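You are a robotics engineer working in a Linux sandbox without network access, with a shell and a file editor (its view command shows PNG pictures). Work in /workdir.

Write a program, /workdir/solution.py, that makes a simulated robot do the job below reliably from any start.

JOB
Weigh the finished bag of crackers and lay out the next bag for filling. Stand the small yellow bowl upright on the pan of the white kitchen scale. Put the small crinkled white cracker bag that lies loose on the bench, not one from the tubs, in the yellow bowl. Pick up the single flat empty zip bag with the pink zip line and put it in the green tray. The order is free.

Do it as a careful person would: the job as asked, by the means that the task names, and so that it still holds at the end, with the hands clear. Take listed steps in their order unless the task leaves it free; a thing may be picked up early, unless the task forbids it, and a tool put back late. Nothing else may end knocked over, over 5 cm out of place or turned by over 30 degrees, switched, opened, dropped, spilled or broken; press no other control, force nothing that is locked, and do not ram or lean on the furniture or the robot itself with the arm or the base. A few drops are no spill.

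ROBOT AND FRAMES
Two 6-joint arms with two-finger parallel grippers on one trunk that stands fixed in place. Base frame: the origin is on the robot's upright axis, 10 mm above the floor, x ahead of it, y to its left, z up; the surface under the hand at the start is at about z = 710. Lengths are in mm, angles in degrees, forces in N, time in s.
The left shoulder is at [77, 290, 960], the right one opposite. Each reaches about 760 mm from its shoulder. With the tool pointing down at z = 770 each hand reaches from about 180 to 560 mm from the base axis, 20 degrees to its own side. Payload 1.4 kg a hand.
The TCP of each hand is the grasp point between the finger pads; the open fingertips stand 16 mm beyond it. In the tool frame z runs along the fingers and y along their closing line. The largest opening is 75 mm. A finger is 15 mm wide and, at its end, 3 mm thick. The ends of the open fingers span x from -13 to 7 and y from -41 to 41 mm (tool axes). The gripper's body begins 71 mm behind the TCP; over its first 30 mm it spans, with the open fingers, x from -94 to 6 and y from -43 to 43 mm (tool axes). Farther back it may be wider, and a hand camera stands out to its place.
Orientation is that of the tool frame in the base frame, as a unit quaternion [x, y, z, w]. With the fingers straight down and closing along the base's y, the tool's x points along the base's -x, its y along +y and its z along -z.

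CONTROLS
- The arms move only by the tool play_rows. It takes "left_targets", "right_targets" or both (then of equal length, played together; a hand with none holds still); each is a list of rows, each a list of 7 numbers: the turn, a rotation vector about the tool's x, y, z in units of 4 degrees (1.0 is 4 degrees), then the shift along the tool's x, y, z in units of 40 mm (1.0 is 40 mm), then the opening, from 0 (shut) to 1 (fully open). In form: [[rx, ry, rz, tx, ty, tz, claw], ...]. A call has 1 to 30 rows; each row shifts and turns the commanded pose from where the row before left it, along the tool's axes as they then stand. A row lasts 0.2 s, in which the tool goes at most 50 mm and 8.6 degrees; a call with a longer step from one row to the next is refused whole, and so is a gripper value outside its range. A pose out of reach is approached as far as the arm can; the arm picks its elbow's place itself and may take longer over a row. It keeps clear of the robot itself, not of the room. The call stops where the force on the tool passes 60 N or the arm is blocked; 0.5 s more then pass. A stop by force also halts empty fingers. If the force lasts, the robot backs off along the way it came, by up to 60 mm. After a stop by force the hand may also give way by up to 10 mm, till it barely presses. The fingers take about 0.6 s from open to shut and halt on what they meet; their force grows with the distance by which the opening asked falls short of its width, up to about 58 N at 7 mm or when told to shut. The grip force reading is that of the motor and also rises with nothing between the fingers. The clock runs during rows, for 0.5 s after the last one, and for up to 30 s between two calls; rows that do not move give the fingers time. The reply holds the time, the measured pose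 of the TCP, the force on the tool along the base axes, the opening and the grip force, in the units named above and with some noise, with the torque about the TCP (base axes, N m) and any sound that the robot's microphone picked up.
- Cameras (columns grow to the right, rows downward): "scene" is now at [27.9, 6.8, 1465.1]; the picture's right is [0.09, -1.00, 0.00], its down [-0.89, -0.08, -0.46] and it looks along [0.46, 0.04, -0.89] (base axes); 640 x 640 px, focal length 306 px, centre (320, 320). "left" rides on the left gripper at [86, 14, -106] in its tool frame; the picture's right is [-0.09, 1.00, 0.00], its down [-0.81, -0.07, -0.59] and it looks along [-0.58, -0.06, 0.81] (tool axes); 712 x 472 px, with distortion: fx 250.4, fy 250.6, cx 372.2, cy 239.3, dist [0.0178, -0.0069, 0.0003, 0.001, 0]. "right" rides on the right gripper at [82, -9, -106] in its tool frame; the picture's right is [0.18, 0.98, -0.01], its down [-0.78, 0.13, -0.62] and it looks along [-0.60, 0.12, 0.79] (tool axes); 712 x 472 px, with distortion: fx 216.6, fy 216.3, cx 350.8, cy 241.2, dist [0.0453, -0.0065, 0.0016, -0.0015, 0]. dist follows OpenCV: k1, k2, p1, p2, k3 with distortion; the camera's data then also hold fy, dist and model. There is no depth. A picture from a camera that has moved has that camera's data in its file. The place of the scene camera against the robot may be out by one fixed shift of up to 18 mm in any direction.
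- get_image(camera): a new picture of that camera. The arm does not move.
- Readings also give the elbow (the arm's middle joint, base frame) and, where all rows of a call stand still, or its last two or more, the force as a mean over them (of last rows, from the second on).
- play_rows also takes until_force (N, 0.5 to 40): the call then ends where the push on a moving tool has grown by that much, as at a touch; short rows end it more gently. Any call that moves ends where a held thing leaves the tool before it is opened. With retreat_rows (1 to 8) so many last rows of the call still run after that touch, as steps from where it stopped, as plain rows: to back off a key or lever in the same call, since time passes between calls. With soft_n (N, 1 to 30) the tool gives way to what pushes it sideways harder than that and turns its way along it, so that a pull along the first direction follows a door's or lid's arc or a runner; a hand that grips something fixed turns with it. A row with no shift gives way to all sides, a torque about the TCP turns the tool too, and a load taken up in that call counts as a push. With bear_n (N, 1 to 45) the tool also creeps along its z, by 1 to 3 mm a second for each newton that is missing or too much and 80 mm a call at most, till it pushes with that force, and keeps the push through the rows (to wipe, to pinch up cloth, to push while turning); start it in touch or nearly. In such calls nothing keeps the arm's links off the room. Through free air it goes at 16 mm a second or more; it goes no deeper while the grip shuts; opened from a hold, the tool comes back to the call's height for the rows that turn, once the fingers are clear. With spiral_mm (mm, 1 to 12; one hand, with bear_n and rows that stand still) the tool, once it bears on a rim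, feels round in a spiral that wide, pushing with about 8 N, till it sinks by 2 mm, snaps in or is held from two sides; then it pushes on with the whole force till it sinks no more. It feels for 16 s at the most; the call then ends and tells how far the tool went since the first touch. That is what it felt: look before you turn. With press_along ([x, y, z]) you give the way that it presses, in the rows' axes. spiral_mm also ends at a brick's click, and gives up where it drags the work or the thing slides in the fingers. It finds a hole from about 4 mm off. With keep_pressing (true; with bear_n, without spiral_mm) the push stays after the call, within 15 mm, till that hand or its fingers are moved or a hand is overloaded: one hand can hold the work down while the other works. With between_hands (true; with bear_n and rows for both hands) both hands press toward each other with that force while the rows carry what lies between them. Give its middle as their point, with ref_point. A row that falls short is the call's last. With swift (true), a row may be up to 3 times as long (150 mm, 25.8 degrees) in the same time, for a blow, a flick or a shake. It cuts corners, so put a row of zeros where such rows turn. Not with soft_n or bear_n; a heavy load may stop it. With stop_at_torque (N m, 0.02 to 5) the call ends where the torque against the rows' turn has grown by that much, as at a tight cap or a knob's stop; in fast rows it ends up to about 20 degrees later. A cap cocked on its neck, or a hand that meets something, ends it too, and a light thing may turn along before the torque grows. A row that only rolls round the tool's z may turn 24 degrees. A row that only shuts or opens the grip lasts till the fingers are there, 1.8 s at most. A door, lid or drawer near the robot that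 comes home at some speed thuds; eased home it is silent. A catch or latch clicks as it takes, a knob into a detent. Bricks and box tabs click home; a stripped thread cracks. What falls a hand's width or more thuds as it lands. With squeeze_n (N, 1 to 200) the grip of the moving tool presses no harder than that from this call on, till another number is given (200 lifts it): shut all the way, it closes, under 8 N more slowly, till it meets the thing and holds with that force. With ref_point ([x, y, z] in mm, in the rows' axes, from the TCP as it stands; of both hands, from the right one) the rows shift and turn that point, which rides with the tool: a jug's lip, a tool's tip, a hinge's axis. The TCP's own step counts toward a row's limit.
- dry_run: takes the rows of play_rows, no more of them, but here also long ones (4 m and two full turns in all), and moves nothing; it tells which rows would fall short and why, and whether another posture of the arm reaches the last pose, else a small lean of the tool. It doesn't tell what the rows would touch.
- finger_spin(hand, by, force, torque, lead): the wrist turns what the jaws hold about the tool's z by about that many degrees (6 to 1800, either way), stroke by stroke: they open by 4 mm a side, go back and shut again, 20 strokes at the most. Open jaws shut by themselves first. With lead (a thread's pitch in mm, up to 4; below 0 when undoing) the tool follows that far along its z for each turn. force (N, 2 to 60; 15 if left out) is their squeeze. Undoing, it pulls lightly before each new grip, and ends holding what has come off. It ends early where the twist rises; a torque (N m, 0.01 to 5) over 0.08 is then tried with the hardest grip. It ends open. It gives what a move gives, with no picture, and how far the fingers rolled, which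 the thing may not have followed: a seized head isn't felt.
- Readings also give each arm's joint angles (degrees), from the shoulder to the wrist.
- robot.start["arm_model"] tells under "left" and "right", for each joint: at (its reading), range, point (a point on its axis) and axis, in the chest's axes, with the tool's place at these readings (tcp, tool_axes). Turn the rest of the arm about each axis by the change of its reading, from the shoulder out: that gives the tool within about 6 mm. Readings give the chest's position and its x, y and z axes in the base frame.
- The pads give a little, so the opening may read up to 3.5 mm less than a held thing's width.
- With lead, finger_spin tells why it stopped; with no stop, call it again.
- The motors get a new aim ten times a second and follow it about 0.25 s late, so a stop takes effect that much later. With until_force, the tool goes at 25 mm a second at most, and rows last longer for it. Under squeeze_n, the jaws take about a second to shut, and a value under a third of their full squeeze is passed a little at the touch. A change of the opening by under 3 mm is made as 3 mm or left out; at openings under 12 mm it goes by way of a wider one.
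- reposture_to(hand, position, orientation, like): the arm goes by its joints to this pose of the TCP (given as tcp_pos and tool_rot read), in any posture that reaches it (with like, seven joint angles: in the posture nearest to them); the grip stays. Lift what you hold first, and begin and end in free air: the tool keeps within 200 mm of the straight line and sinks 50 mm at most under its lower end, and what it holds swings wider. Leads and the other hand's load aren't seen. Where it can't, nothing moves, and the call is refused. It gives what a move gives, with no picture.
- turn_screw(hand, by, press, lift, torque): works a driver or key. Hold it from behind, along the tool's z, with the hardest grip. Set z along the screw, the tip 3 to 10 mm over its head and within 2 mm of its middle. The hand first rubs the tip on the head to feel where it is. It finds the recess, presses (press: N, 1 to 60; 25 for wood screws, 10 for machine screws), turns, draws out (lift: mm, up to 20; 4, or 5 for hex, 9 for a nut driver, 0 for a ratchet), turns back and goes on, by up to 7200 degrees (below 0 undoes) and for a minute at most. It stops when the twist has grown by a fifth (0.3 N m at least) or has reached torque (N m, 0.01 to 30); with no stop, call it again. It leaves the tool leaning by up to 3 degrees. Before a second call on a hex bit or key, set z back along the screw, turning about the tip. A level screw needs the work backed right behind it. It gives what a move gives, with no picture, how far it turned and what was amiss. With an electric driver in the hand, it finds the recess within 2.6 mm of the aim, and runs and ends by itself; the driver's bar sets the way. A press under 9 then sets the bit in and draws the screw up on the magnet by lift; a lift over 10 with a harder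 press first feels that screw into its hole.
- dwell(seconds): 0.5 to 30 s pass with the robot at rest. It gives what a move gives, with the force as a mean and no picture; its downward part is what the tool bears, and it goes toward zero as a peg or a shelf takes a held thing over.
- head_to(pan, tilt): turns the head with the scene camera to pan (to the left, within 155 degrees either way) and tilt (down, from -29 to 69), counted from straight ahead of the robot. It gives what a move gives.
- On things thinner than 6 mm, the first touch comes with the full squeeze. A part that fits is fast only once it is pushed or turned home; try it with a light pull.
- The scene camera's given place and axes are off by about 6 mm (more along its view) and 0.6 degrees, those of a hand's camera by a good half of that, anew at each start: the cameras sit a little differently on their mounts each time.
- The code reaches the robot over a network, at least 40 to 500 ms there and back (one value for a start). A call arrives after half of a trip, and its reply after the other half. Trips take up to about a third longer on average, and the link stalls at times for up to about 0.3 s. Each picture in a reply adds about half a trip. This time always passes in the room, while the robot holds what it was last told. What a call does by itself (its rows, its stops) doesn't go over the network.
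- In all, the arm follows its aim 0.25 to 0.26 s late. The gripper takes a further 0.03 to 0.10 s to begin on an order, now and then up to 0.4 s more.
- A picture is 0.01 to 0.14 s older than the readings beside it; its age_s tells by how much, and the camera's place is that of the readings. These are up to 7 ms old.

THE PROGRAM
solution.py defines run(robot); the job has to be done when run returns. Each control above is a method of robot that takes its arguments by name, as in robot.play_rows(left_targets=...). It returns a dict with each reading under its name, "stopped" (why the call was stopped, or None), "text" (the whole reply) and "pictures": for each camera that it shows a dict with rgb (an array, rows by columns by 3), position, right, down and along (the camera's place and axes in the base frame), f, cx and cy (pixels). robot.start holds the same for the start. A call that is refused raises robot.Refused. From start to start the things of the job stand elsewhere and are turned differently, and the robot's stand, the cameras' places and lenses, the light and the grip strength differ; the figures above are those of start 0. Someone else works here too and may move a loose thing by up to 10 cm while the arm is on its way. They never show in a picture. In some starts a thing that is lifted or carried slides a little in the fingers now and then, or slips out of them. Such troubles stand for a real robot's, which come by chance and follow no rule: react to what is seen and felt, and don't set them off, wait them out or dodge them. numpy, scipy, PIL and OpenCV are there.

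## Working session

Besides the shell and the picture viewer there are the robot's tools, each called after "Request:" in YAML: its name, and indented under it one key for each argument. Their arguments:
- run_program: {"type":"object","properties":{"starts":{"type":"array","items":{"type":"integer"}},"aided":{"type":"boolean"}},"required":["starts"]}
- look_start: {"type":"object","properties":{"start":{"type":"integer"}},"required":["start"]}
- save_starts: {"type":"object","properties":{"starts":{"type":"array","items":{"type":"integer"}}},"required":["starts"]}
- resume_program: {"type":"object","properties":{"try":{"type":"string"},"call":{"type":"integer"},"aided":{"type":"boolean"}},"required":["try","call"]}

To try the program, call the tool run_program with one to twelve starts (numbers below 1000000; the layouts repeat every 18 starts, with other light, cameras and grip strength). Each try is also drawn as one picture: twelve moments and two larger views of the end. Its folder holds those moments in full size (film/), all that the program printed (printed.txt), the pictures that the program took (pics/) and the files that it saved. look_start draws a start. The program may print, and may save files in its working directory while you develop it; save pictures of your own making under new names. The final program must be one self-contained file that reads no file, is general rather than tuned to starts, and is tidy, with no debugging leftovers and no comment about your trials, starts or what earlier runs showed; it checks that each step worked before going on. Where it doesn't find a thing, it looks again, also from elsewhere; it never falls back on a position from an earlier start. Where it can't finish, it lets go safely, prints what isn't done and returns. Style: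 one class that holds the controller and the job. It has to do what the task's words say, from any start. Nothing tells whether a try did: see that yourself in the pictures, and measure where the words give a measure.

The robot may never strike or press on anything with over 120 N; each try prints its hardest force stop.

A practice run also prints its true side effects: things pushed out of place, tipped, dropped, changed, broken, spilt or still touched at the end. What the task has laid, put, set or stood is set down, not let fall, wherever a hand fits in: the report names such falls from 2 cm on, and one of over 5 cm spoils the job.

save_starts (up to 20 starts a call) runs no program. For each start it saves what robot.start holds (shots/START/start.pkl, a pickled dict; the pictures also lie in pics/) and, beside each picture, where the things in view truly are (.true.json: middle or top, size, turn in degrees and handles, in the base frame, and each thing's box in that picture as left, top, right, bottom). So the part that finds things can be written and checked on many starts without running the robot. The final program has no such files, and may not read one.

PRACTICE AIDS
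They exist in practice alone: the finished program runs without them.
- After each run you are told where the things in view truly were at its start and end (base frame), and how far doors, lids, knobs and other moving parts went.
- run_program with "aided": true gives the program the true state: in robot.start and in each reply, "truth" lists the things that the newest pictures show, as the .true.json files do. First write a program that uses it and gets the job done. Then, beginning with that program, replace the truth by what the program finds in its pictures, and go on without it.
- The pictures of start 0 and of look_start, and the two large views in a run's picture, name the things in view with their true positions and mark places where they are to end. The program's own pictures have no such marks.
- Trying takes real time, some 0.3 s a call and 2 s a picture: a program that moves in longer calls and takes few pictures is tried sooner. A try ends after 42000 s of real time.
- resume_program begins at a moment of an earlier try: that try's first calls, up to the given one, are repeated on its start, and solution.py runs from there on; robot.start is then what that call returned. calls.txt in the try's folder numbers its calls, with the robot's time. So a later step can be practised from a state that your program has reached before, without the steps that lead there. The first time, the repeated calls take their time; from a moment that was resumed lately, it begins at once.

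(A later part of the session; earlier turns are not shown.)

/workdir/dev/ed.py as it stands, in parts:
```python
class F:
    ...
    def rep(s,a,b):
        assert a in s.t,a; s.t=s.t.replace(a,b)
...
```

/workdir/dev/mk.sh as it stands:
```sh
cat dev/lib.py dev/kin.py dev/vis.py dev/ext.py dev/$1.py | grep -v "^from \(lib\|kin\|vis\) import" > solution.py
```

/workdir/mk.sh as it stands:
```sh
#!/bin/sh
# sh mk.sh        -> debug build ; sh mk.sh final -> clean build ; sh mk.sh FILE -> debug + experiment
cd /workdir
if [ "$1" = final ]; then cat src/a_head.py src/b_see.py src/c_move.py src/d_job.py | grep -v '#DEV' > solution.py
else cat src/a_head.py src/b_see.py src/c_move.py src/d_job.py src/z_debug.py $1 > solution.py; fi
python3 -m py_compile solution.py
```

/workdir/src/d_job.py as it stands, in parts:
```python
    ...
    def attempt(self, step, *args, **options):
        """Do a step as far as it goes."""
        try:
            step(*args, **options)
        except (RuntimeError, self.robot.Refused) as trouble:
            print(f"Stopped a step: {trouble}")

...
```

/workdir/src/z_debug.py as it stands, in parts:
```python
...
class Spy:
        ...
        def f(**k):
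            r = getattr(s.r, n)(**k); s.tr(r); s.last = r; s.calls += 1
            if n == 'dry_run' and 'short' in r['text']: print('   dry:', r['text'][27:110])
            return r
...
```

```bash
cd /workdir && cat src/b_see.py
```

```text
    # ---------------------------------------------------------------- geometry

    @staticmethod
    def turn(x=0.0, y=0.0, z=0.0):
        """The rotation matrix of a rotation vector given in degrees."""
        return cv2.Rodrigues(np.radians([x, y, z], dtype=float))[0]

    @staticmethod
    def degrees(rot):
        """The rotation vector of a rotation matrix, in degrees."""
        return np.degrees(Rotation.from_matrix(rot).as_rotvec())

    @staticmethod
    def beyond(ring, points):
        """How far points lie outside a rounded rectangle; negative within it."""
        length, width, radius = ring[:3]
        a = np.abs(points[..., 0]) - length / 2 + radius
        b = np.abs(points[..., 1]) - width / 2 + radius
        return np.hypot(a.clip(0), b.clip(0)) + np.maximum(a, b).clip(max=0) - radius

    @staticmethod
    def contour(ring, count=80):
        """Evenly spaced points round a rounded rectangle, anticlockwise."""
        length, width, radius, height = ring
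        angle = (np.arange(4)[:, None] + np.linspace(0.001, 0.999, 16)).ravel() * np.pi / 2
        out = np.c_[np.cos(angle), np.sin(angle)]
        path = out * radius + np.sign(out) * [length / 2 - radius, width / 2 - radius]
        path = np.r_[path, path[:1]]
        run = np.r_[0, np.linalg.norm(np.diff(path, axis=0), axis=1).cumsum()]
        at = np.linspace(0, run[-1], count, endpoint=False)
        return np.c_[np.interp(at, run, path[:, 0]), np.interp(at, run, path[:, 1]),
                     np.full(count, height)]

    # --------------------------------------------------------------------- map
    # A thing: x, y, height over the bench, two tilts, yaw, two sizes in percent.
    # A camera: the shift and the turn from its read place to its true one.

    def assume(self, name, values, spread):
        """Set the leading entries of a map item, forgetting what was known of them."""
        index = self.slot[name][:len(values)]
        self.state[index] = values
        self.cov[index, :] = self.cov[:, index] = 0
        self.cov[index, index] = np.square(spread)

    def frame(self, name):
        """The middle of a thing's foot and its axes."""
        x, y, lift, tilt_x, tilt_y, yaw = self.state[self.slot[name][:6]]
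        return np.array([x, y, self.state[0] + lift]), self.turn(tilt_x, tilt_y) @ self.turn(z=yaw)

    def placed(self, name, points):
        """Where points of a thing's shape are in the map."""
        foot, axes = self.frame(name)
        size = 1 + self.state[self.slot[name][6:]] / 100
        return foot + (points * [*size, size.mean()]) @ axes.T

    def outside(self, name, points):
        """How far points lie outside a thing's outline, seen from above."""
        foot, axes = self.frame(name)
        return self.beyond(SHAPES[name][0], (points[..., :2] - foot[:2]) @ axes[:2, :2])

    def holds(self, name):
        return self.load is not None and self.load.name == name

    def read_pose(self, hand):
        return (np.array(self.reading[f"{hand}_tcp_pos"], float),
                Rotation.from_quat(self.reading[f"{hand}_tool_rot"]).as_matrix())

    def pose(self, hand):
        """The tool's pose in the map: its reading, corrected by what its camera saw."""
        pos, rot = self.read_pose(hand)
        error = self.state[self.slot[hand]]
        return pos + error[:3], self.turn(*error[3:]) @ rot

    @staticmethod
    def gripper(gap):
        """The corners of the two wedge-shaped fingers and of their rail, in tool axes."""
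        finger = np.array([(x, gap / 2 + y, z) for back, thick, z in ((-5, 3, 16), (-94, 34, -60))
                           for x in (7, back) for y in (0, thick)], float)
        rail = np.array([(x, y, z) for z in (-58, -112) for x in (-94, -5) for y in (-50, 50)], float)
        return finger, finger * [1, -1, 1], rail

    # ---------------------------------------------------------------- pictures

    def eye(self, view):
        """A picture's camera place and axes in the map."""
        error = self.state[self.slot[view.camera]]
        turn = self.turn(*error[3:])
        return view.pivot + error[:3] + turn @ (view.place - view.pivot), turn @ view.axes

    def project(self, view, points):
        """The pixels of map points; those beside or behind the camera land far outside."""
        place, axes = self.eye(view)
        local = (points - place) @ axes
        depth = np.maximum(local[..., 2], np.hypot(local[..., 0], local[..., 1]) / 8 + 1e-6)
        x, y = local[..., 0] / depth, local[..., 1] / depth
        k1, k2, p1, p2, k3 = view.dist
        r = np.minimum(x * x + y * y, view.widest)
        gain = 1 + r * (k1 + r * (k2 + r * k3))
        bent = (x * gain + 2 * p1 * x * y + p2 * (r + 2 * x * x),
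                y * gain + 2 * p2 * x * y + p1 * (r + 2 * y * y))
        return np.stack(bent, axis=-1) * view.focal + view.centre

    def shadow(self, view, points, margin=0):
        """The pixels that a convex solid covers."""
        mask = np.zeros(view.white.shape, np.uint8)
        hull = cv2.convexHull(self.project(view, points).round().astype(np.int32))
        cv2.fillConvexPoly(mask, hull, 1)
        cv2.polylines(mask, [hull], True, 1, 2 * margin + 1)
        return mask > 0

    def silhouette(self, view, name, margin=0):
        points = np.concatenate([self.contour(ring) for ring in SHAPES[name]])
        return self.shadow(view, self.placed(name, points), margin)

    def from_above(self, view, image, height):
        """An image laid on a level plane over the bench, on the search grid."""
        plane = np.dstack([GRID, np.full(GRID.shape[:2], self.state[0] + height)])
        pixels = self.project(view, plane).astype(np.float32)
        return cv2.remap(image.astype(np.float32), pixels, None, cv2.INTER_LINEAR)

    def picture(self, camera):
        """Take a picture, sort its colours and mark what the robot itself hides."""
        shot = self.robot.get_image(camera=camera)["pictures"][camera]
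        rgb = cv2.GaussianBlur(np.asarray(shot["rgb"], np.float32), (0, 0), 0.8)
        red, green, blue = np.moveaxis(rgb, 2, 0)
        pale, bright = rgb.min(2), rgb.max(2)
        yellow = np.minimum(red, 1.3 * green) - blue
        place = pivot = np.array(shot["position"], float)
        tool = None
        if camera in SIDES:
            pivot, tool = self.read_pose(camera)
            place = place - tool @ self.mount[camera]
        focal = np.array([shot["f"], shot.get("fy", shot["f"])], float)
        centre = np.array([shot["cx"], shot["cy"]]) - 0.5
        view = SimpleNamespace(
            camera=camera, place=place, pivot=pivot, tool=tool, focal=focal, centre=centre,
            axes=np.array([shot["right"], shot["down"], shot["along"]], float).T,
            dist=shot.get("dist", np.zeros(5)), widest=1.1 * np.sum((centre / focal) ** 2),
            white=(pale > 115) & (pale > 0.68 * bright),
            dull=pale < 85,
            yellow=(yellow > 70) & (yellow > 0.4 * bright),
            green=(green > 1.1 * red) & (green > 0.9 * blue) & (bright < 170) | (bright < 50),
            pink=((red + blue) / 2 - green) / (bright + 1),
            contrast={**dict.fromkeys(SHAPES, pale), "bowl": yellow, "tray": 4 * (green - 0.7 * red)},
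            shade=np.log(rgb + 15))
        view.hidden = self.robot_shadow(view)
        return view

    def robot_shadow(self, view):
        """The pixels covered by the robot and by a bag that it holds."""
        cube = np.array(list(product((-1, 1), repeat=3)))
        solids = [PLATE[0] + cube * PLATE[1]] if view.camera == "scene" else []
        for hand in SIDES if view.camera == "scene" else [view.camera]:
            pos, rot = self.pose(hand)
            solids += [pos + part @ rot.T for part in self.gripper(self.reading[f"{hand}_finger_gap"])]
            if self.load and self.load.hand == hand and self.load.name in BAGS:
                solids.append(pos + ([0, 0, 14] + cube * [52, 46, 16]) @ rot.T)
            if view.camera == "scene":
                arm = [pos + rot @ [-44, 0, -110], pos + rot @ [-44, 0, -240],
                       self.reading[f"{hand}_elbow"], [80, 300 * SIDES[hand], 960]]
                solids += [np.r_[a + 38 * cube, b + 38 * cube] for a, b in zip(arm, arm[1:])]
                solids.append(pos + ([50, 0, -108] + cube * [55, 28, 18]) @ rot.T)
        return np.any([self.shadow(view, solid, 5) for solid in solids], axis=0)

    def calibrate(self, hand, views):
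        """Find how a hand's camera truly sits, from the outline of the open fingers."""
        z = np.arange(-45.0, 11, 4)[:, None] + [0, 0.5]
        back, thick = (np.interp(z, FINGER[:, 0], FINGER[:, k]) for k in (1, 2))
        half = self.reading[f"{hand}_finger_gap"] / 2
        lines = np.concatenate([np.stack(np.broadcast_arrays(x, side * y, z), axis=-1)
                                for side in (1, -1) for x, y in ((7.7, half + thick), (back, half))])
        offsets = np.mgrid[-11:12, -8:8.1:0.8, -12:13].reshape(3, -1).T
        score = np.zeros(len(offsets))
        for view in views:
            tangent = np.diff(self.project(view, view.pivot + lines @ view.tool.T), axis=1)[:, 0]
            normal = tangent[:, ::-1] * [-1, 1] / np.linalg.norm(tangent, axis=1)[:, None]
            pixels = self.project(view, view.pivot + (lines[:, 0] + offsets[:, None]) @ view.tool.T)
            one, other = (cv2.remap(view.shade, np.float32(pixels + side * normal), None, cv2.INTER_LINEAR)
                          for side in (-1.2, 1.2))
            score += np.sqrt(np.linalg.norm(one - other, axis=2)).mean(1)
        self.mount[hand] += offsets[score.argmax()]

    # ---------------------------------------------------------- finding things

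    def stencils(self, ring):
        """For each turn of an outline, its distance map on a patch of the grid."""
        cells = int(np.hypot(*ring[:2]) / 2 / CELL) + 6
        patch = np.stack(np.mgrid[-cells:cells + 1, -cells:cells + 1], axis=-1) * CELL
        step = 180 if ring[0] == ring[1] else 10 if ring[0] < 150 else 4
        for yaw in range(-90, 90, step):
            yield yaw, self.beyond(ring, patch @ self.turn(z=yaw)[:2, :2])

    @staticmethod
    def average(image, weights):
        """The weighted mean of an image round each of its cells."""
        kernel = (weights / max(np.abs(weights).sum(), 1e-6)).astype(np.float32)
        return cv2.filter2D(image, -1, kernel, borderType=cv2.BORDER_CONSTANT)

    def favour(self, view, name, xy, yaw):
        """How likely a place is for a thing, by where it was last seen."""
        away = np.linalg.norm(xy - self.frame(name)[0][:2], axis=-1)
        if name not in self.known or self.holds(name):
            return np.full_like(away, 0.75 * view.wide)
        length, width = SHAPES[name][0][:2]
        twist = abs((yaw - self.state[self.slot[name][5]] + 90) % 180 - 90) * (length != width)
        near = view.wide | (away < (65 if name in BAGS else 170))
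        return near * np.interp(np.hypot(away, twist), (0, 25, 55, 150, 200), (1, 0.95, 0.65, 0.6, 0.5))

    @staticmethod
    def best_place(scores, weights):
        """The best cell of a set of weighted score maps, one for each yaw."""
        yaw = max(scores, key=lambda key: (scores[key] * weights[key]).max())
        cell = np.unravel_index((scores[yaw] * weights[yaw]).argmax(), GRID.shape[:2])
        return SimpleNamespace(score=scores[yaw][cell], weight=weights[yaw][cell], xy=GRID[cell], yaw=yaw)

    def match_colour(self, ring, inner, outer):
        """Score maps for an outline filled with a colour and surrounded by another."""
        deep, wide = (18, 32) if ring[0] == ring[1] else (40, 15)
        scores = {}
        for yaw, depth in self.stencils(ring):
            inside = (depth < 0) & (depth > -deep)
            fill = self.average(inner, inside).clip(0)
            if ring[0] > 100:  # a large thing is known by half of it
                fill /= self.average(np.abs(inner), inside).clip(0.5)
            scores[yaw] = fill * self.average(outer, (depth > 4) & (depth < wide)).clip(0)
        return scores

    def evidence(self, view, colour, unseen, height, excused=False, ground=1.0):
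        """From above: what speaks for a thing's inside, and what for its surroundings."""
        inner = np.where(unseen, 0, np.where(colour, 1, np.where(excused, 0, -1)))
        outer = np.where(unseen, 0.6, np.where(colour, -1, ground))
        return self.from_above(view, inner, height), self.from_above(view, outer - 0.6, height) + 0.6

    def match_outline(self, view, name, colour, unseen):
        """Score maps for a rim that shows as an edge round a field of about one colour."""
        ring = SHAPES[name][0]
        shade = cv2.GaussianBlur(self.from_above(view, view.shade, ring[3]), (0, 0), 0.8)
        seen = cv2.erode(self.from_above(view, ~unseen, ring[3]), np.ones((7, 7)))
        slope = np.gradient(shade, axis=0) + 1j * np.gradient(shade, axis=1)
        field = (slope ** 2).sum(2)
        field = (seen * field / (np.abs(field) + 0.05 ** 2)).astype(np.complex64)
        fill = self.from_above(view, np.where(colour | unseen, 0, -1), ring[3]) + 1
        scores = {}
        for yaw, depth in self.stencils(ring):
            normal = np.gradient(depth, CELL, axis=0) + 1j * np.gradient(depth, CELL, axis=1)
            rim = np.exp(-0.5 * ((depth + 1) / 3) ** 2) * normal ** 2
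            rim /= np.abs(rim).sum()
            edge = sum(self.average(part(field).copy(), part(rim)) * np.abs(part(rim)).sum()
                       for part in (np.real, np.imag))
            scores[yaw] = edge / self.average(seen, np.abs(rim)).clip(0.5) * self.average(fill, depth < -40) ** 2
        return scores

    def pink_line(self, cells, pink):
        """How far the pinkest straight line through these cells stands out from the rest."""
        if len(cells) < 30:
            return 0.0
        best = 0.0
        for yaw in range(0, 180, 10):
            across = cells @ self.turn(z=yaw)[:2, 0]
            for shift in (0, 0.5):
                line = ((across - across.min()) / 5 + shift).astype(int)
                mean = np.bincount(line, pink - np.median(pink)) / np.bincount(line).clip(20)
                best = max(best, mean.max())
        return best

    def rest_height(self, name, xy):
        """How high over the bench a thing would lie at that place."""
        goal = GOALS.get(name)
        if goal in self.known and self.outside(goal, xy) < -20:
            return self.state[self.slot[goal][2]] + FLOORS[goal]
        return 0.0

    def settle(self, view, name, spot, height):
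        """The place and lift of a thing that was found on the plane at that height."""
        place = self.eye(view)[0] - self.state[0] * UP

        def sighted(lift):
            along = (place[2] - lift - SHAPES[name][0][3]) / (place[2] - height)
            return place[:2] + (spot.xy - place[:2]) * along

        lift, goal = 0.0, GOALS.get(name)
        if goal:
            lift = self.rest_height(name, sighted(self.state[self.slot[goal][2]] + FLOORS[goal]))
        return sighted(lift), lift

    def note(self, view, name, spot, height):
        """Enter a thing that was found on the plane at that height."""
        xy, lift = self.settle(view, name, spot, height)
        slot = self.slot[name]
        yaw = self.state[slot[5]] + (spot.yaw - self.state[slot[5]] + 90) % 180 - 90
        self.state[slot[[0, 1, 5]]] = *xy, yaw
        askew = name in self.handled and -45 < self.outside(GOALS[name], xy) < 50
        if name not in self.known or name in self.handled or abs(lift - self.state[slot[2]]) > 3:
            self.assume(name, [*xy, lift, 0, 0, yaw], [30, 30, *([6, 6, 6] if askew else [0.6, 0.3, 0.3]), 20])
            view.before[slot] = self.state[slot]
        self.known.add(name)
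        self.first_place.setdefault(name, xy)

    def spot_things(self, view):
        """Find the large things roughly; returns their names."""
        found, unseen = [], view.hidden
        for name, colour in (("bowl", view.yellow), ("tub", ~view.green),
                             ("scale", view.white), ("tray", view.green)):
            ring = SHAPES[name][0]
            height = ring[3] + self.state[self.slot[name][2]]
            scores = {}
            if name in ("bowl", "scale"):
                scores = self.match_colour(ring, *self.evidence(view, colour, unseen, height))
            elif view.camera == "scene" or name not in self.known:
                scores = self.match_outline(view, name, colour, unseen)
            if scores and not self.holds(name):
                spot = self.best_place(scores, {yaw: self.favour(view, name, GRID, yaw) for yaw in scores})
                view.__dict__.setdefault("spots", {})[name] = spot #DEV
                if spot.score * spot.weight > LEAST_SCORE:
                    self.note(view, name, spot, height)
                    found.append(name)
            if name in self.known and name in ("bowl", "tub"):
                unseen = unseen | self.silhouette(view, name, 3)
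        return found

    def spot_bags(self, view):
        """Find the two loose bags roughly, telling them apart by the pink zip line."""
        cover = {name: self.silhouette(view, name, 3) & (name in self.known)
                 for name in SHAPES if name not in BAGS}
        unseen = view.hidden | (cover["tub"] | cover["scale"]) & ~cover["bowl"]
        holders = cover["bowl"] | cover["tray"]
        ground = np.where(cover["bowl"] | (holders | view.green) & view.dull, 1, 0 if view.wide else 0.4)
        inner, outer = self.evidence(view, view.white, unseen, 5, holders, ground)
        white = cv2.morphologyEx(inner, cv2.MORPH_CLOSE, np.ones((5, 5))) > 0.9
        pink = self.from_above(view, view.pink, 5)
        ring, spots = SHAPES["zip bag"][0], []
        weights = {yaw: np.maximum(*(self.favour(view, name, GRID, yaw) for name in BAGS))
                   for yaw, _ in self.stencils(ring)}
        while len(spots) < 5:
            spot = self.best_place(self.match_colour(ring, inner, outer), weights)
            if spot.score * spot.weight < LEAST_SCORE / 3:
                break
            taken = self.beyond(ring, (GRID - spot.xy) @ self.turn(z=spot.yaw)[:2, :2]) < 4
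            spot.pink = self.pink_line(GRID[taken & white], pink[taken & white])
            spots.append(spot)
            inner[taken] = inner[taken].clip(max=0)
            outer[taken] = outer[taken].clip(np.interp(spot.score, (0.25, 0.4), (-1, 0.8)))
        view.bags = spots #DEV

        def merit(name, spot):
            if spot is None:
                return LEAST_SCORE
            within = any(other in self.known and self.outside(other, spot.xy) < -45 for other in FLOORS)
            if (within and name not in self.handled) or self.holds(name):
                return 0.0
            levels = (0.009, 0.026) if view.camera == "scene" else (0.025, 0.065)
            look = np.interp(spot.pink, levels, (0.45, 2.5) if name == "zip bag" else (1.0, 0.2))
            if not view.wide and name == "zip bag":
                look = max(look, 0.9)  # a finger may hide the line
            value = spot.score * look * self.favour(view, name, spot.xy, spot.yaw)
            # The bowl's floor can shine white, so a bag seen anywhere else comes first.
            return min(value, 1.2 * LEAST_SCORE) if self.outside("bowl", spot.xy) < -35 else value

        pairs = [(a, b) for a, b in product([None, *spots], repeat=2) if a is None or a is not b]
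        best = max(pairs, key=lambda pair: sum(map(merit, BAGS, pair)))
        found = {name: spot for name, spot in zip(BAGS, best) if spot}
        for name, spot in found.items():
            self.note(view, name, spot, 5)
        return list(found)

    # --------------------------------------------------------- fitting the map

    def edges(self, view, name, blocked, span):
        """Points of a thing's outline, each with the nearby image edge and its normal."""
        rings = SHAPES[name] if name == "tub" else SHAPES[name][:1]
        loops = [self.contour(ring) for ring in rings]
        points = np.concatenate(loops)
        chord = np.concatenate([np.roll(loop, -1, 0) - np.roll(loop, 1, 0) for loop in loops])
        pixels = self.project(view, self.placed(name, points))
        tangent = self.project(view, self.placed(name, points + chord / 20)) - pixels
        normal = tangent[:, ::-1] * [-1, 1] / (np.linalg.norm(tangent, axis=1)[:, None] + 1e-9)
        steps = np.arange(-span - 2.5, span + 2.6, 0.5)
        probes = pixels[:, None] + normal[:, None] * steps[:, None]
        profile = map_coordinates(view.contrast[name], probes.T[::-1], order=1, mode="nearest").T
        drop, steps = profile[:, :-4] - profile[:, 4:], steps[2:-2]
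        peak = (drop * np.exp(-0.5 * (steps / span) ** 2))[:, 3:-3].argmax(1)[:, None] + np.arange(7)
        drop = np.take_along_axis(drop, peak, 1)
        weight = (drop - drop[:, 3:4] / 2).clip(0) + 1e-6
        edge = pixels + normal * (np.average(steps[peak], 1, weight)[:, None] - BLOOM)
        good = drop[:, 3] > 15
        checks = [(blocked, at + side * normal) for at in (pixels, edge) for side in (-2, 2)]
        if name != "tray":
            checks.append((self.silhouette(view, name), pixels + 2 * normal))
        for mask, at in checks:
            good &= map_coordinates(mask.view(np.uint8), at.T[::-1], order=0, cval=1) == 0
        return points[good], edge[good], normal[good]

    def misfit(self, view, name, points, edge, normal):
        return ((self.project(view, self.placed(name, points)) - edge) * normal).sum(1)

    def fit(self, view, names):
        """A Kalman update of the map from the outlines of the things in a picture.

        Each thing gets as much slack as it is seen to have moved by, so that one that was
        pushed does not drag the others or the camera along.
        """
        slack = np.zeros(len(self.state))
        lying = [self.slot[name][[0, 1, 5]] for name in names if not self.holds(name)]
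        for index in lying:
            slack[index] = 30 ** 2
        for span in (12, 9, 6, 5, 4, 3, 3, 3):
            trust = np.linalg.inv(self.cov + np.diag(slack))
            info, pull = trust.copy(), trust @ (view.before - self.state)
            cover = {name: self.silhouette(view, name, 1) for name in self.known}
            for name in names:
                fronts = {"bowl": (), "tub": ("scale",), "tray": ("tub",)}.get(name, SHAPES)
                blocked = np.any([view.hidden] + [cover[other] for other in fronts
                                                  if other != name and other in cover], axis=0)
                found = self.edges(view, name, blocked, span / 2 + 1 if view.camera == "scene" else span)
                if len(found[0]) < 8:
                    continue
                miss = self.misfit(view, name, *found)
                slopes = np.zeros((len(miss), len(self.state)))
                for index in np.r_[0, self.slot[view.camera], self.slot[name]]:
                    self.state[index] += 0.01
                    slopes[:, index] = (self.misfit(view, name, *found) - miss) / 0.01
                    self.state[index] -= 0.01
                noise = 0.3 + self.rough[name] * np.linalg.norm(slopes[:, self.slot[name][:3]], axis=1)
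                weight = 0.2 / noise ** 2 / (1 + (miss / (noise * span / 2)) ** 2)
                info += slopes.T * weight @ slopes
                pull -= slopes.T * weight @ miss
            self.state += np.linalg.solve(info, pull)
            moved = slack * (trust @ (self.state - view.before))
            for index in lying:
                slack[index] = np.mean(moved[index] ** 2) + 0.1
        self.cov = np.linalg.inv(info)

    def drift(self, hand):
        """A hand's reading error changes with the arm's posture."""
        pos, rot = self.read_pose(hand)
        change = 1.0
        if hand in self.last_view:
            old_pos, old_rot = self.last_view[hand]
            change = np.linalg.norm(pos - old_pos) / 400 + np.linalg.norm(self.degrees(rot @ old_rot.T)) / 100
        self.last_view[hand] = pos, rot
        self.cov[self.slot[hand], self.slot[hand]] += np.clip(change, 0.02, 1) * np.repeat([6.0, 2.5], 3) ** 2

    def find_display(self, view):
        """Turn the scale's x toward the end with its display and button."""
        strip = np.array(list(product(range(72, 96, 3), range(-64, 65, 4), [17])), float)
        shades = []
        for end in (1, -1):
            pixels = self.project(view, self.placed("scale", strip * [end, 1, 1])).T[::-1]
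            free = map_coordinates((view.hidden | view.yellow).view(np.uint8), pixels, order=0, cval=1) == 0
            if free.mean() < 0.7:
                return
            shades.append(np.percentile(map_coordinates(view.contrast["scale"], pixels, order=1)[free], 15))
        if shades[1] < 0.93 * shades[0]:
            self.state[self.slot["scale"][5]] += 180

    def follow_bowl(self, view):
        """Fit how the held bowl has swung about the fingers, with the rest of the map fixed."""
        grip, cov, index = self.load, self.cov, self.slot["bowl"][:6]
        pos, rot = self.pose(grip.hand)
        worth = np.where(view.hidden, 0, view.yellow - 0.4)

        def cover(axes):
            grip.axes = axes
            self.carry_along()
            return worth[self.silhouette(view, "bowl")].sum()

        grip.axes = max([grip.axes @ self.turn(x, y) for x, y in product(range(-30, 31, 5), repeat=2)], key=cover)
        self.carry_along()
        swing = 6 * np.c_[np.radians(np.cross(np.eye(3), self.frame("bowl")[0] - pos)), np.eye(3)]
        self.cov = 1e-4 * np.eye(len(cov))
        self.cov[np.ix_(index, index)] = swing.T @ swing + 2 * np.eye(6)
        view.before = self.state.copy()
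        self.fit(view, ["bowl"])
        self.cov = cov
        foot, axes = self.frame("bowl")
        grip.offset, grip.axes = (pos - foot) @ axes, axes.T @ rot

    def carry_along(self):
        """Enter the load at the place where the hand now has it."""
        foot, axes = self.held_frame()
        angles = np.degrees([np.arcsin(-axes[1, 2]), np.arcsin(axes[0, 2]), np.arctan2(axes[1, 0], axes[0, 0])])
        self.assume(self.load.name, [*(foot - self.state[0] * UP), *angles], np.full(6, 15))

    def look(self, camera, wide=False):
        """Take a picture and bring the map up to date; view.seen names what it shows.

        Only a wide look searches the whole bench. If the camera's place turns out to have
        been well off, the picture is read again from the better one.
        """
        if camera in SIDES:
            self.drift(camera)
        if self.load:
            self.carry_along()
        view = self.picture(camera)
        view.wide = wide
        state, cov, known = self.state.copy(), self.cov, self.known
        things = np.concatenate([self.slot[name] for name in SHAPES])
        for _ in range(3):
            self.state[things], self.cov, self.known = state[things], cov.copy(), set(known)
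            view.before, guess = state.copy(), self.state[self.slot[camera]]
            view.seen = self.spot_things(view) + self.spot_bags(view)
            self.fit(view, [name for name in view.seen
                            if name not in BAGS or self.state[self.slot[name][2]] < 3])
            if np.linalg.norm((self.state[self.slot[camera]] - guess) * np.repeat([1, 5], 3)) < 12:
                break
        if "scale" in view.seen and "bowl" not in self.handled:
            self.find_display(view)
        return view
```

```bash
cd /workdir && cat src/c_move.py && cat src/z_debug.py && cat tmp/x3.py
```

```text
    # ------------------------------------------------------------------ moving

    def tool(self, yaw, pitch=0.0, roll=0.0):
        """Fingers down, turned by yaw, leaning sideways by roll and pointing ahead by pitch."""
        return self.turn(z=yaw) @ self.turn(y=180) @ self.turn(x=roll) @ self.turn(y=-pitch)

    def rows(self, hand, poses, step):
        """The rows that take a hand from where it is through these poses of the map."""
        pos, rot = self.read_pose(hand)
        error = self.state[self.slot[hand]]
        rows = []
        for goal_pos, goal_rot in poses:
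            shift = goal_pos - error[:3] - pos
            twist = self.degrees(rot.T @ self.turn(*error[3:]).T @ goal_rot)
            count = 1 + int(max(np.linalg.norm(shift), 5 * np.linalg.norm(twist)) / step)
            for _ in range(count):
                row = [*twist / count / 4, *shift @ rot / count / 40, self.gap[hand] / FULL_GAP]
                rows.append([float(value) for value in row])
                rot = rot @ self.turn(*twist / count)
            pos = pos + shift
        return rows

    def play(self, hand, rows, **options):
        for first in range(0, len(rows), 30):
            self.reading = self.robot.play_rows(**{f"{hand}_targets": rows[first:first + 30]}, **options)
            if self.reading["stopped"]:
                raise RuntimeError(f"the {hand} hand stopped: {self.reading['stopped']}")

    def move(self, hand, pos, rot, step=30.0, within=8.0, rounds=5):
        """Go straight to a pose, and make up for the soft joints' lag till it is that near."""
        for _ in range(rounds):
            self.play(hand, self.rows(hand, [(pos, rot)], step))
            here, axes = self.pose(hand)
            if max(np.linalg.norm(pos - here), 2 * np.linalg.norm(self.degrees(rot @ axes.T))) < within:
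                return
        if np.linalg.norm(pos - here) > within + 12:
            raise RuntimeError(f"the {hand} hand does not get to its pose")

    def rise(self, hand, height, step=15.0):
        """Go straight up, if need be, to that height over the bench."""
        pos, rot = self.pose(hand)
        if pos[2] < self.state[0] + height - 8:
            self.move(hand, np.r_[pos[:2], self.state[0] + height], rot, step)

    def finger_rows(self, hand, gap, stages):
        """The rows that take the fingers to an opening while the tool stands still."""
        gaps = [*np.linspace(self.gap[hand], gap, stages + 1)[1:], gap]
        self.gap[hand] = gap
        return [[0, 0, 0, 0, 0, 0, float(each) / FULL_GAP] for each in gaps]

    def fingers(self, hand, gap, stages=1, squeeze=200):
        self.play(hand, self.finger_rows(hand, gap, stages), squeeze_n=squeeze)

    def press(self, hand, force, pos, rot, gap):
        """Bear straight down with that force; keeping it up, go to a pose and then to an opening."""
        options = {"bear_n": force, "press_along": (-rot[2]).tolist(), "squeeze_n": 200}
        self.play(hand, self.finger_rows(hand, self.gap[hand], 13), **options)
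        rows = self.rows(hand, [(np.r_[pos[:2], self.pose(hand)[0][2]], rot)], 8)
        rows += self.finger_rows(hand, self.gap[hand], 5) + self.finger_rows(hand, gap, 4)
        self.play(hand, rows, **options)

    def between(self, start, end, count):
        """Evenly spaced poses on the straight way from one pose to another."""
        twist = self.degrees(end[1] @ start[1].T)
        return [(start[0] + part * (end[0] - start[0]), self.turn(*part * twist) @ start[1])
                for part in np.arange(1, count + 1) / count]

    def route(self, hand, pos, rot, then=()):
        """The poses by which a hand gets to a pose, round the tub and the trunk, or None."""
        start, end = self.pose(hand), (pos, rot)
        middle, half = self.between(start, end, 2)[0]
        for ahead, higher in ((0, 0), (-40, 0), (50, 0), (-80, 0), (100, 20), (-120, 20), (0, 70)):
            via = (middle + [ahead, 0, higher], half)
            way = [start] + self.between(start, via, 8) + self.between(via, end, 8)
            rooms = self.room(hand, *map(np.array, zip(*way)), self.gap[hand])
            poses = [via, end] if ahead or higher else [end]
            if all(rooms[name].min() >= min(ROOM[name][0] + 15, rooms[name][0] - 3, rooms[name][-1] - 3)
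                   for name in {"tub", "trunk"} & set(rooms)) and self.reaches(hand, [*poses, *then]):
                return poses
        return None

    def travel(self, hand, pos, rot, within=8.0):
        poses = self.route(hand, pos, rot)
        if not poses:
            raise RuntimeError(f"the {hand} hand has no clear way")
        for pose in poses:
            self.move(hand, *pose, within=within)

    def park(self, hand):
        """Take a hand up and out to its side, clear of the work and of the head's view."""
        rest = np.array([270.0, 460.0 * SIDES[hand], 1000.0])
        if np.linalg.norm(self.pose(hand)[0] - rest) > 60:
            self.rise(hand, 105)
            self.travel(hand, rest, self.tool(0), within=40)

    # ---------------------------------------------------------------- planning

    def wrist(self, hand, pos, rot):
        """For tool poses: the wrist motor's place and way, the arm's stretch and the hand's twist."""
        centre = pos + rot @ [-44, 0, -166]
        out = (centre - [60, 300 * SIDES[hand], 0]) * [1, 1, 0]
        out /= np.linalg.norm(out, axis=1)[:, None]
        side = np.cross(UP, out)
        motor = np.cross(rot[:, :, 2], side)
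        motor /= np.linalg.norm(motor, axis=1)[:, None]
        shoulder = [60, 300 * SIDES[hand], 960] + 20 * out
        stretch = np.linalg.norm(centre + 74 * np.cross(motor, side) - shoulder, axis=1)
        twist = np.degrees(np.arccos(np.sum(-motor * rot[:, :, 0], axis=1).clip(-1, 1)))
        return centre, motor, stretch, twist

    def room(self, hand, pos, rot, gap):
        """For tool poses: the least distance from hand, wrist and camera to each thing."""
        part = np.linspace(0, 1, 12)[:, None, None]
        points = [(solid[:4] + part * (solid[4:] - solid[:4])).reshape(-1, 3) for solid in self.gripper(gap)]
        balls = np.array([(-44, 0, z, 36) for z in range(-120, -261, -20)] + [(85, 0, -108, 34)])
        local = np.concatenate(points + [balls[:, :3]])
        centre, motor = self.wrist(hand, pos, rot)[:2]
        world = np.concatenate([pos[:, None] + local @ rot.transpose(0, 2, 1), (centre + 72 * motor)[:, None]], 1)
        radius = np.r_[np.zeros(len(local) - len(balls)), balls[:, 3], 36]
        plate = (np.abs(world - PLATE[0]) - PLATE[1]).clip(0)
        rooms = {"trunk": (np.linalg.norm(plate, axis=2) - radius).min(1)}
        rooms["bench"] = (world[..., 2] - radius)[:, radius > 0].min(1) - self.state[0]
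        for name in self.known & set(ROOM):
            foot, axes = self.frame(name)
            at = (world - foot) @ axes
            low, high = sorted(SHAPES[name], key=lambda ring: ring[3])
            level = ((at[..., 2] - low[3]) / (high[3] - low[3])).clip(0, 1)
            beside = (1 - level) * self.beyond(low, at) + level * self.beyond(high, at)
            if name in ("bowl", "tray"):
                within = np.where(radius > 0, np.abs(beside), -beside) - 5
                beside = np.where(self.outside(name, pos)[:, None] < -20, within, beside)
            over = at[..., 2] - high[3]
            apart = np.hypot(beside.clip(0), over.clip(0)) + np.maximum(beside, over).clip(max=0)
            rooms[name] = (apart - radius).min(1)
        return rooms

    def strain(self, hand, name, pos, rot, gap):
        """For tool poses at a thing: a cost for tight room and reach, infinite past their limits."""
        worst = np.zeros(len(pos))
        for shift in (0, -HOVER * rot[:, :, 2], 75 * UP):
            stretch, twist = self.wrist(hand, pos + shift, rot)[2:]
            cost = (np.maximum(stretch - 465, 230 - stretch).clip(0) / 25) ** 2 + (twist / 75) ** 4
            cost[(stretch > 508) | (twist > 108)] = np.inf
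            fit = np.isfinite(cost + worst)
            for other, room in self.room(hand, (pos + shift)[fit], rot[fit], gap).items():
                if other != name and (name, other) != ("bowl", "cracker bag"):
                    least, liked = ROOM[other]
                    cost[fit] += np.where(room < least, np.inf, 8 * ((liked - room).clip(0) / (liked - least)) ** 2)
            worst = np.maximum(worst, cost)
        return worst

    def grips(self, name, slide):
        """The ways to hold a thing: a cost, and the tool's place and axes in the thing's frame."""
        if slide:
            top = max(ring[3] for ring in SHAPES[name])
            for along, across, yaw, pitch, roll in product(
                    (0, -17, 17, -33, 33), (0, -18, 18), range(0, 360, 24), (10, 26), (0, -22, 22)):
                rot = self.tool(yaw, pitch, roll)
                cost = (along / 30) ** 2 + (across / 15) ** 2 + (pitch / 30) ** 2 + abs(roll) / 30
                yield cost, [along, across, top] - rot @ [5, 0, FINGERTIP], rot
        elif name == "cracker bag":
            for flip, skew, pitch, along in product(
                    (0, 180), (0, -8, 8, -14, 14), (0, 12, 24, 34), (0, -12, 12)):
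                rot = self.tool(flip + skew, pitch)
                cost = (skew / 6) ** 2 + abs(along) / 6 + ((pitch - 10) / 16) ** 2
                yield cost, [along, 0, 2 - rot[2] @ [7, 0, FINGERTIP]], rot
        elif name == "bowl":
            for bearing, side, pitch in product(range(0, 360, 15), (1, -1), (0, 12, 24)):
                out = self.turn(z=bearing)[:, 0]
                cost = (pitch / 16) ** 2
                if "cracker bag" in self.known:
                    cost += max(8 - self.outside("cracker bag", self.placed("bowl", 42 * out)), 0) / 4
                yield cost, 63 * out + 40 * UP, self.tool(bearing - 90 * side, pitch, 30 * side)
        elif not self.caught(name):
            for along, across, yaw, pitch in product(
                    (0, -11, 11, -22, 22), (0, -11, 11), range(0, 360, 15), (3, 12, 20, 28)):
                rot = self.tool(yaw, pitch)
                cost = (along / 16) ** 2 + (across / 10) ** 2 + abs(yaw % 180 - 90) / 18 + ((pitch - 11) / 10) ** 2
                yield cost, [along, across, 1] - rot @ [5, 0, FINGERTIP], rot

    def caught(self, name):
        """Whether a bag lies partly under the tray."""
        edge = self.placed(name, self.contour(SHAPES[name][0]))
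        return self.outside("tray", edge).min() < -26 and self.outside("tray", edge).max() > 0

    def off_bench(self, place):
        """How far a place lies off the ground between the things, where there is sure to be bench."""
        hull = cv2.convexHull(np.float32(list(self.first_place.values())))
        return max(-cv2.pointPolygonTest(hull, place[:2].tolist(), True), 0)

    def way_out(self, name):
        """The shift that brings a thing best into the open and into easy reach."""
        foot = self.frame(name)[0]

        def ease(way):
            room = min(self.outside(other, foot + way) for other in self.known - {name})
            far = np.linalg.norm((foot + way)[:2] - BOTH_REACH)
            return min(room, 90) - far / 4 - 3 * self.off_bench(foot + way)

        return max((SLIDE * self.turn(z=bearing)[:, 0] for bearing in range(0, 360, 15)), key=ease)

    def pan(self):
        return self.placed("scale", np.array([-PAN_OFFSET, 0, FLOORS["scale"]]))

    def endings(self, name):
        """The ways that a thing may come to lie at its goal: costs, feet, axes and the hand's lean."""
        if name == "bowl":
            feet = [(0, self.pan())]
        elif name == "cracker bag":
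            feet = [(0, self.placed("bowl", FLOORS["bowl"] * UP))]
        else:
            spots = np.array(list(product((0, -50, 50, -95, 95), (0, -48, 48), [FLOORS["tray"] + 5])))
            feet = [(np.sum((spot[:2] / [70, 40]) ** 2) + self.off_bench(foot) / 15, foot)
                    for spot, foot in zip(spots, self.placed("tray", spots))]
        leans = [0] if name == "bowl" else [0, -12, 12] if name == "cracker bag" else [0, -10, 10, -20]
        ways = [(cost + abs(lean) / 8, foot + abs(lean) / 4 * UP, self.turn(z=yaw), self.turn(y=lean))
                for (cost, foot), lean, yaw in product(feet, leans, range(0, 360, 15))]
        return tuple(map(np.array, zip(*ways)))

    def puts(self, grip, rot, endings):
        """The tool poses that set a gripped thing down, with their costs, coming from rot."""
        cost, feet, axes, leans = endings
        pos, rots = feet + axes @ grip.offset, axes @ grip.axes @ leans
        swing = np.linalg.norm(self.degrees(rots @ rot.T), axis=1)
        pos, rots, cost = (array[swing < 150] for array in (pos, rots, cost + (swing / 70) ** 2))
        return cost + self.strain(grip.hand, grip.name, pos, rots, DROP_GAP[grip.name]), pos, rots

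    def reaches(self, hand, poses):
        """Whether the robot itself says that the hand can go through these poses."""
        try:
            reply = self.robot.dry_run(**{f"{hand}_targets": self.rows(hand, poses, 120)})
        except self.robot.Refused:
            return False
        return "fall short" not in reply["text"]

    def plans(self, name, hand, slide, bound):
        """The grips by which a hand can take a thing and bring it away, at less than that cost."""
        ways = [way for way in self.grips(name, slide) if way[0] < bound]
        if not ways:
            return
        cost, offsets, turns = map(np.array, zip(*ways))
        foot, axes = self.frame(name)
        pos, rots, endings = foot + offsets @ axes.T, axes @ turns, self.endings(name)
        gap = 0.0 if slide else TAKE_GAP[name]
        swing = np.linalg.norm(self.degrees(rots @ self.pose(hand)[1].T), axis=1)
        cost += self.strain(hand, name, pos, rots, gap) + swing.clip(max=30) / 30
        if slide:
            cost += self.strain(hand, name, pos + self.way_out(name), rots, gap)
        for old in self.tried:
            if (old.name, old.hand, old.slide) == (name, hand, slide):
                cost += np.linalg.norm(self.degrees(turns @ old.axes.T), axis=1) < 20
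        for k in np.argsort(cost)[:25 if name == "zip bag" else None]:
            if not cost[k] < bound:
                break
            grip = SimpleNamespace(hand=hand, name=name, offset=offsets[k], axes=turns[k], gap=gap,
                                   slide=slide, awkward=cost[k] > 6)
            grip.cost = cost[k] + (0 if slide else self.puts(grip, rots[k], endings)[0].min())
            if grip.cost < bound:
                bound = min(bound, grip.cost + 1.5)
                yield grip

    def best_grip(self, name, hands, slide):
        """The cheapest grip to which one of these hands has a way, or None."""
        found = []
        for hand in hands:
            found += self.plans(name, hand, slide, min((grip.cost + 1.5 for grip in found), default=np.inf))
        for grip in sorted(found, key=lambda grip: grip.cost)[:25]:
            pos, rot = self.grip_pose(grip)
            if self.route(grip.hand, pos - HOVER * rot[:, 2], rot, then=[(pos, rot)]):
                return grip
        return None

    def plan(self, name, hands):
        """How to take hold of a thing. A bag that lies awkwardly is slid into the open first.

        The cracker bag waits with that till the bowl has had its turn, as the trouble may lie there.
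        """
        grip = self.best_grip(name, hands, slide=False)
        awkward = {"zip bag": not grip or grip.awkward and name not in self.slid,
                   "cracker bag": not grip and "bowl" in self.handled}
        if awkward.get(name):
            grip = self.best_grip(name, hands, slide=True) or grip
        if not grip:
            raise RuntimeError(f"no hand has a clear way to take the {name} to the {GOALS[name]}")
        return grip

    def grip_pose(self, grip):
        foot, axes = self.frame(grip.name)
        return foot + axes @ grip.offset, axes @ grip.axes

    def cramped(self, grip):
        """Whether a grip has no room any more, where the thing lies now."""
        pos, rot = self.grip_pose(grip)
        return np.isinf(self.strain(grip.hand, grip.name, pos[None], rot[None], grip.gap)[0])

    def held_frame(self):
        pos, rot = self.pose(self.load.hand)
        axes = rot @ self.load.axes.T
        return pos - axes @ self.load.offset, axes



import pickle, time
np.set_printoptions(precision=1, suppress=True, linewidth=200)
TN = {'bowl': 'small yellow bowl', 'scale': 'kitchen scale', 'cracker bag': 'fresh cracker bag', 'zip bag': 'empty zip bag', 'tray': 'green tray'}
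import builtins
def print(*a):
    with open('dbg.txt', 'a') as f: builtins.print(*a, file=f)
    if str(a[0])[:3] in ('Sto', 'Not', 'END', 'RES', 'Don'): builtins.print(*a)
class Spy:
    def __init__(s, robot):
        s.r = robot; s.start = robot.start; s.Refused = robot.Refused; s.truth = {}; s.tr(robot.start); s.calls = 0
    def tr(s, r):
        for o in r.get('truth', []): s.truth[o['name']] = o
    def __getattr__(s, n):
        def f(**k):
            r = getattr(s.r, n)(**k); s.tr(r); s.last = r; s.calls += 1
            if n == 'dry_run' and 'short' in r['text']: print('   dry:', r['text'][27:110])
            return r
        return f
class Dbg(Job):
    n = 0
    def __init__(s, r): super().__init__(r); s.log = []
    def ypr(s, R):
        e = Rotation.from_matrix(R @ s.turn(y=180)).as_euler('ZXY', degrees=True); return np.array([e[0], -e[2], -e[1]]).round(0)
    def look(s, camera, wide=False):
        import copy
        pre = {k: copy.deepcopy(v) for k, v in s.__dict__.items() if k not in ('robot', 'log', 'reading')}
        v = super().look(camera, wide); pic = s.robot.last['pictures'][camera]
        s.log.append(dict(cam=camera, wide=wide, pic=pic, pre=pre, read={k: x for k, x in s.reading.items() if k not in ('pictures', 'truth', 'text')}, truth=dict(s.robot.truth)))
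        im = pic['rgb'][:, :, ::-1].copy()
        cv2.drawContours(im, cv2.findContours(v.hidden.astype(np.uint8), cv2.RETR_LIST, cv2.CHAIN_APPROX_SIMPLE)[0], -1, (120, 60, 0), 1)
        for n in s.known:
            for u in s.project(v, s.placed(n, s.contour(SHAPES[n][0])))[::2]:
                cv2.circle(im, tuple(u.round().astype(int).tolist()), 1, ((0, 0, 255) if n != 'zip bag' else (255, 0, 0)) if n in v.seen else (0, 255, 255), -1)
        if camera == 'scene': im = cv2.resize(im[110:428, 80:560], (712, 472))
        cv2.putText(im, f'{s.n} {camera}', (3, 20), 0, .7, (0, 255, 255), 2); cv2.imwrite(f'v{s.n:03d}.jpg', im)
        t = f"{s.reading['time']:.0f} LOOK {s.n} {camera} z{s.state[0]:.0f} e{s.state[s.slot[camera]]}"
        for n in v.seen:
            x = s.state[s.slot[n]]; t += f" {n[:2]}({x[0]:.0f},{x[1]:.0f},{x[5]:.0f}" + (f" h{x[2]:.0f} t{x[3]:.0f},{x[4]:.0f}" if abs(x[2:5]).max() > 2 else '') + ')'
        print(t); s.n += 1
        return v
    def move(s, hand, pos, rot, *a, **k):
        c = s.robot.calls
        try: super().move(hand, pos, rot, *a, **k)
        finally:
            p, R = s.pose(hand); print(f"  mv {hand[0]} {(pos - s.state[0] * UP).round(0)} {s.ypr(rot)} x{s.robot.calls - c} err {p - pos} {s.degrees(R @ rot.T)} F{np.round(s.reading[hand + '_wrist_force'])} g{s.reading[hand + '_finger_gap']}")
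    def press(s, hand, *a, **k):
        p = s.pose(hand)[0]; super().press(hand, *a, **k); print('  press', a[0], a[3], s.ypr(a[2]), s.pose(hand)[0] - p, 'z', (s.pose(hand)[0][2] - s.state[0]).round(1), s.ypr(s.pose(hand)[1]), s.reading[hand + '_wrist_force'], 'g', s.reading[hand + '_finger_gap'])
    def follow_bowl(s, v):
        super().follow_bowl(v); print('  bowl', s.state[s.slot['bowl'][:5]], 'off', s.load.offset)

    def fingers(s, hand, gap, *a, **k):
        super().fingers(hand, gap, *a, **k); print('  fingers', gap, s.reading[hand + '_finger_gap'], s.reading[hand + '_grasp_force'])
    def plan(s, name, hands, *a, **k):
        t = time.time(); g = super().plan(name, hands, *a, **k); p, R = s.grip_pose(g)
        print(f'PLAN {name} {"SLIDE " * g.slide}{g.hand} cost {g.cost:.1f} off {g.offset} ypr {s.ypr(R)} loc {s.ypr(g.axes)}', {n[:2]: int(r[0]) for n, r in s.room(g.hand, p[None], R[None], g.gap).items() if r[0] < 60}, f'{time.time() - t:.1f}s'); return g
    def calibrate(s, hand, v):
        super().calibrate(hand, v); print('MOUNT', hand, s.mount[hand])
def run(robot):
    j = Dbg(Spy(robot))
    try: j.work()
    finally:
        print('END time', j.reading['time'], 'calls', j.robot.calls); pickle.dump(j.log, open('log.pkl', 'wb'))

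# inject slips: the fingers open once per thing part of the way to the goal
_mv = Dbg.move
done = set()
def move(s, hand, pos, rot, *a, **k):
    if s.load and k.get('step') == 20 and s.load.name not in done:
        n = s.load.name; rng = np.random.default_rng(int(abs(s.robot.start['left_tcp_pos'][0] * 10)) + len(n))
        lim = rng.uniform(-25, 25)
        for p, R in s.between(s.pose(hand), (pos, rot), 20):
            foot = p - R @ s.load.axes.T @ s.load.offset
            if s.outside(GOALS[n], foot) < lim:
                _mv(s, hand, p, R, *a, **k); g = s.gap[hand]; s.fingers(hand, 75); s.fingers(hand, 75); s.fingers(hand, g); done.add(n)
                print('RES slip', n, round(float(s.outside(GOALS[n], foot)))); raise RuntimeError('injected slip')
    return _mv(s, hand, pos, rot, *a, **k)
Dbg.move = move
```

```bash
cd /workdir && cat dev/ed.py && python3 - <<'E'
import sys; sys.path.insert(0,'dev')
from ed import F
with F('d_job') as f:
    f.rep('def attempt(self, step, *args, **options):','def attempt(self, action, *args, **options):')
    f.rep('            step(*args, **options)','            action(*args, **options)')
    f.rep('\n\n\n\ndef run','\n\n\ndef run')
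E
sh mk.sh tmp/x3.py; cat dev/sm.sh; cat dev/vs.py; ls; ls runs 2>/dev/null | tail -3
```

```text
class F:
    def __init__(s,n): s.p=f'/workdir/src/{n}.py'; s.t=open(s.p).read()
    def __enter__(s): return s
    def __exit__(s,e,*a):
        if e is None: open(s.p,'w').write(s.t)
    def rep(s,a,b):
        assert a in s.t,a; s.t=s.t.replace(a,b)
    def fn(s,name,new):
        import re
        i=s.t.index(f'    def {name}('); m=re.search(r'\n(    def |    @|    # ---|\ndef )',s.t[i:]); k=i+m.start()+1 if m else len(s.t)
        s.t=s.t[:i]+(new.strip('\n')+'\n\n' if new else '')+s.t[k:]
# summary of a batch
for d in /workdir/runs/$1_*; do echo "== $d"; grep -E "^(PLAN|Stop|Not|END|Trace|[A-Za-z]*Error)|${2:-XXXX}" $d/dbg.txt | cut -c1-${3:-150}; echo "dry fails $(grep -c dry: $d/dbg.txt)"; done
import sys; sys.path[:0]=['/workdir']
from mont import *; import glob
# usage: cols width run:idx,idx run:idx ...
fs=[]
for a in sys.argv[3:]:
    r,i=a.split(':'); F=sorted(glob.glob(f'/workdir/runs/*{r}/v*.jpg')); fs+=[F[k] for k in eval('['+i+']')]
mont([cv2.imread(f) for f in fs],'/workdir/tmp/a.png',int(sys.argv[1]),int(sys.argv[2]))
__pycache__
dev
mk.sh
mont.py
pics
runs
shots
solution.py
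src
start0
tmp
027_start37
027_start45
027_start47
```

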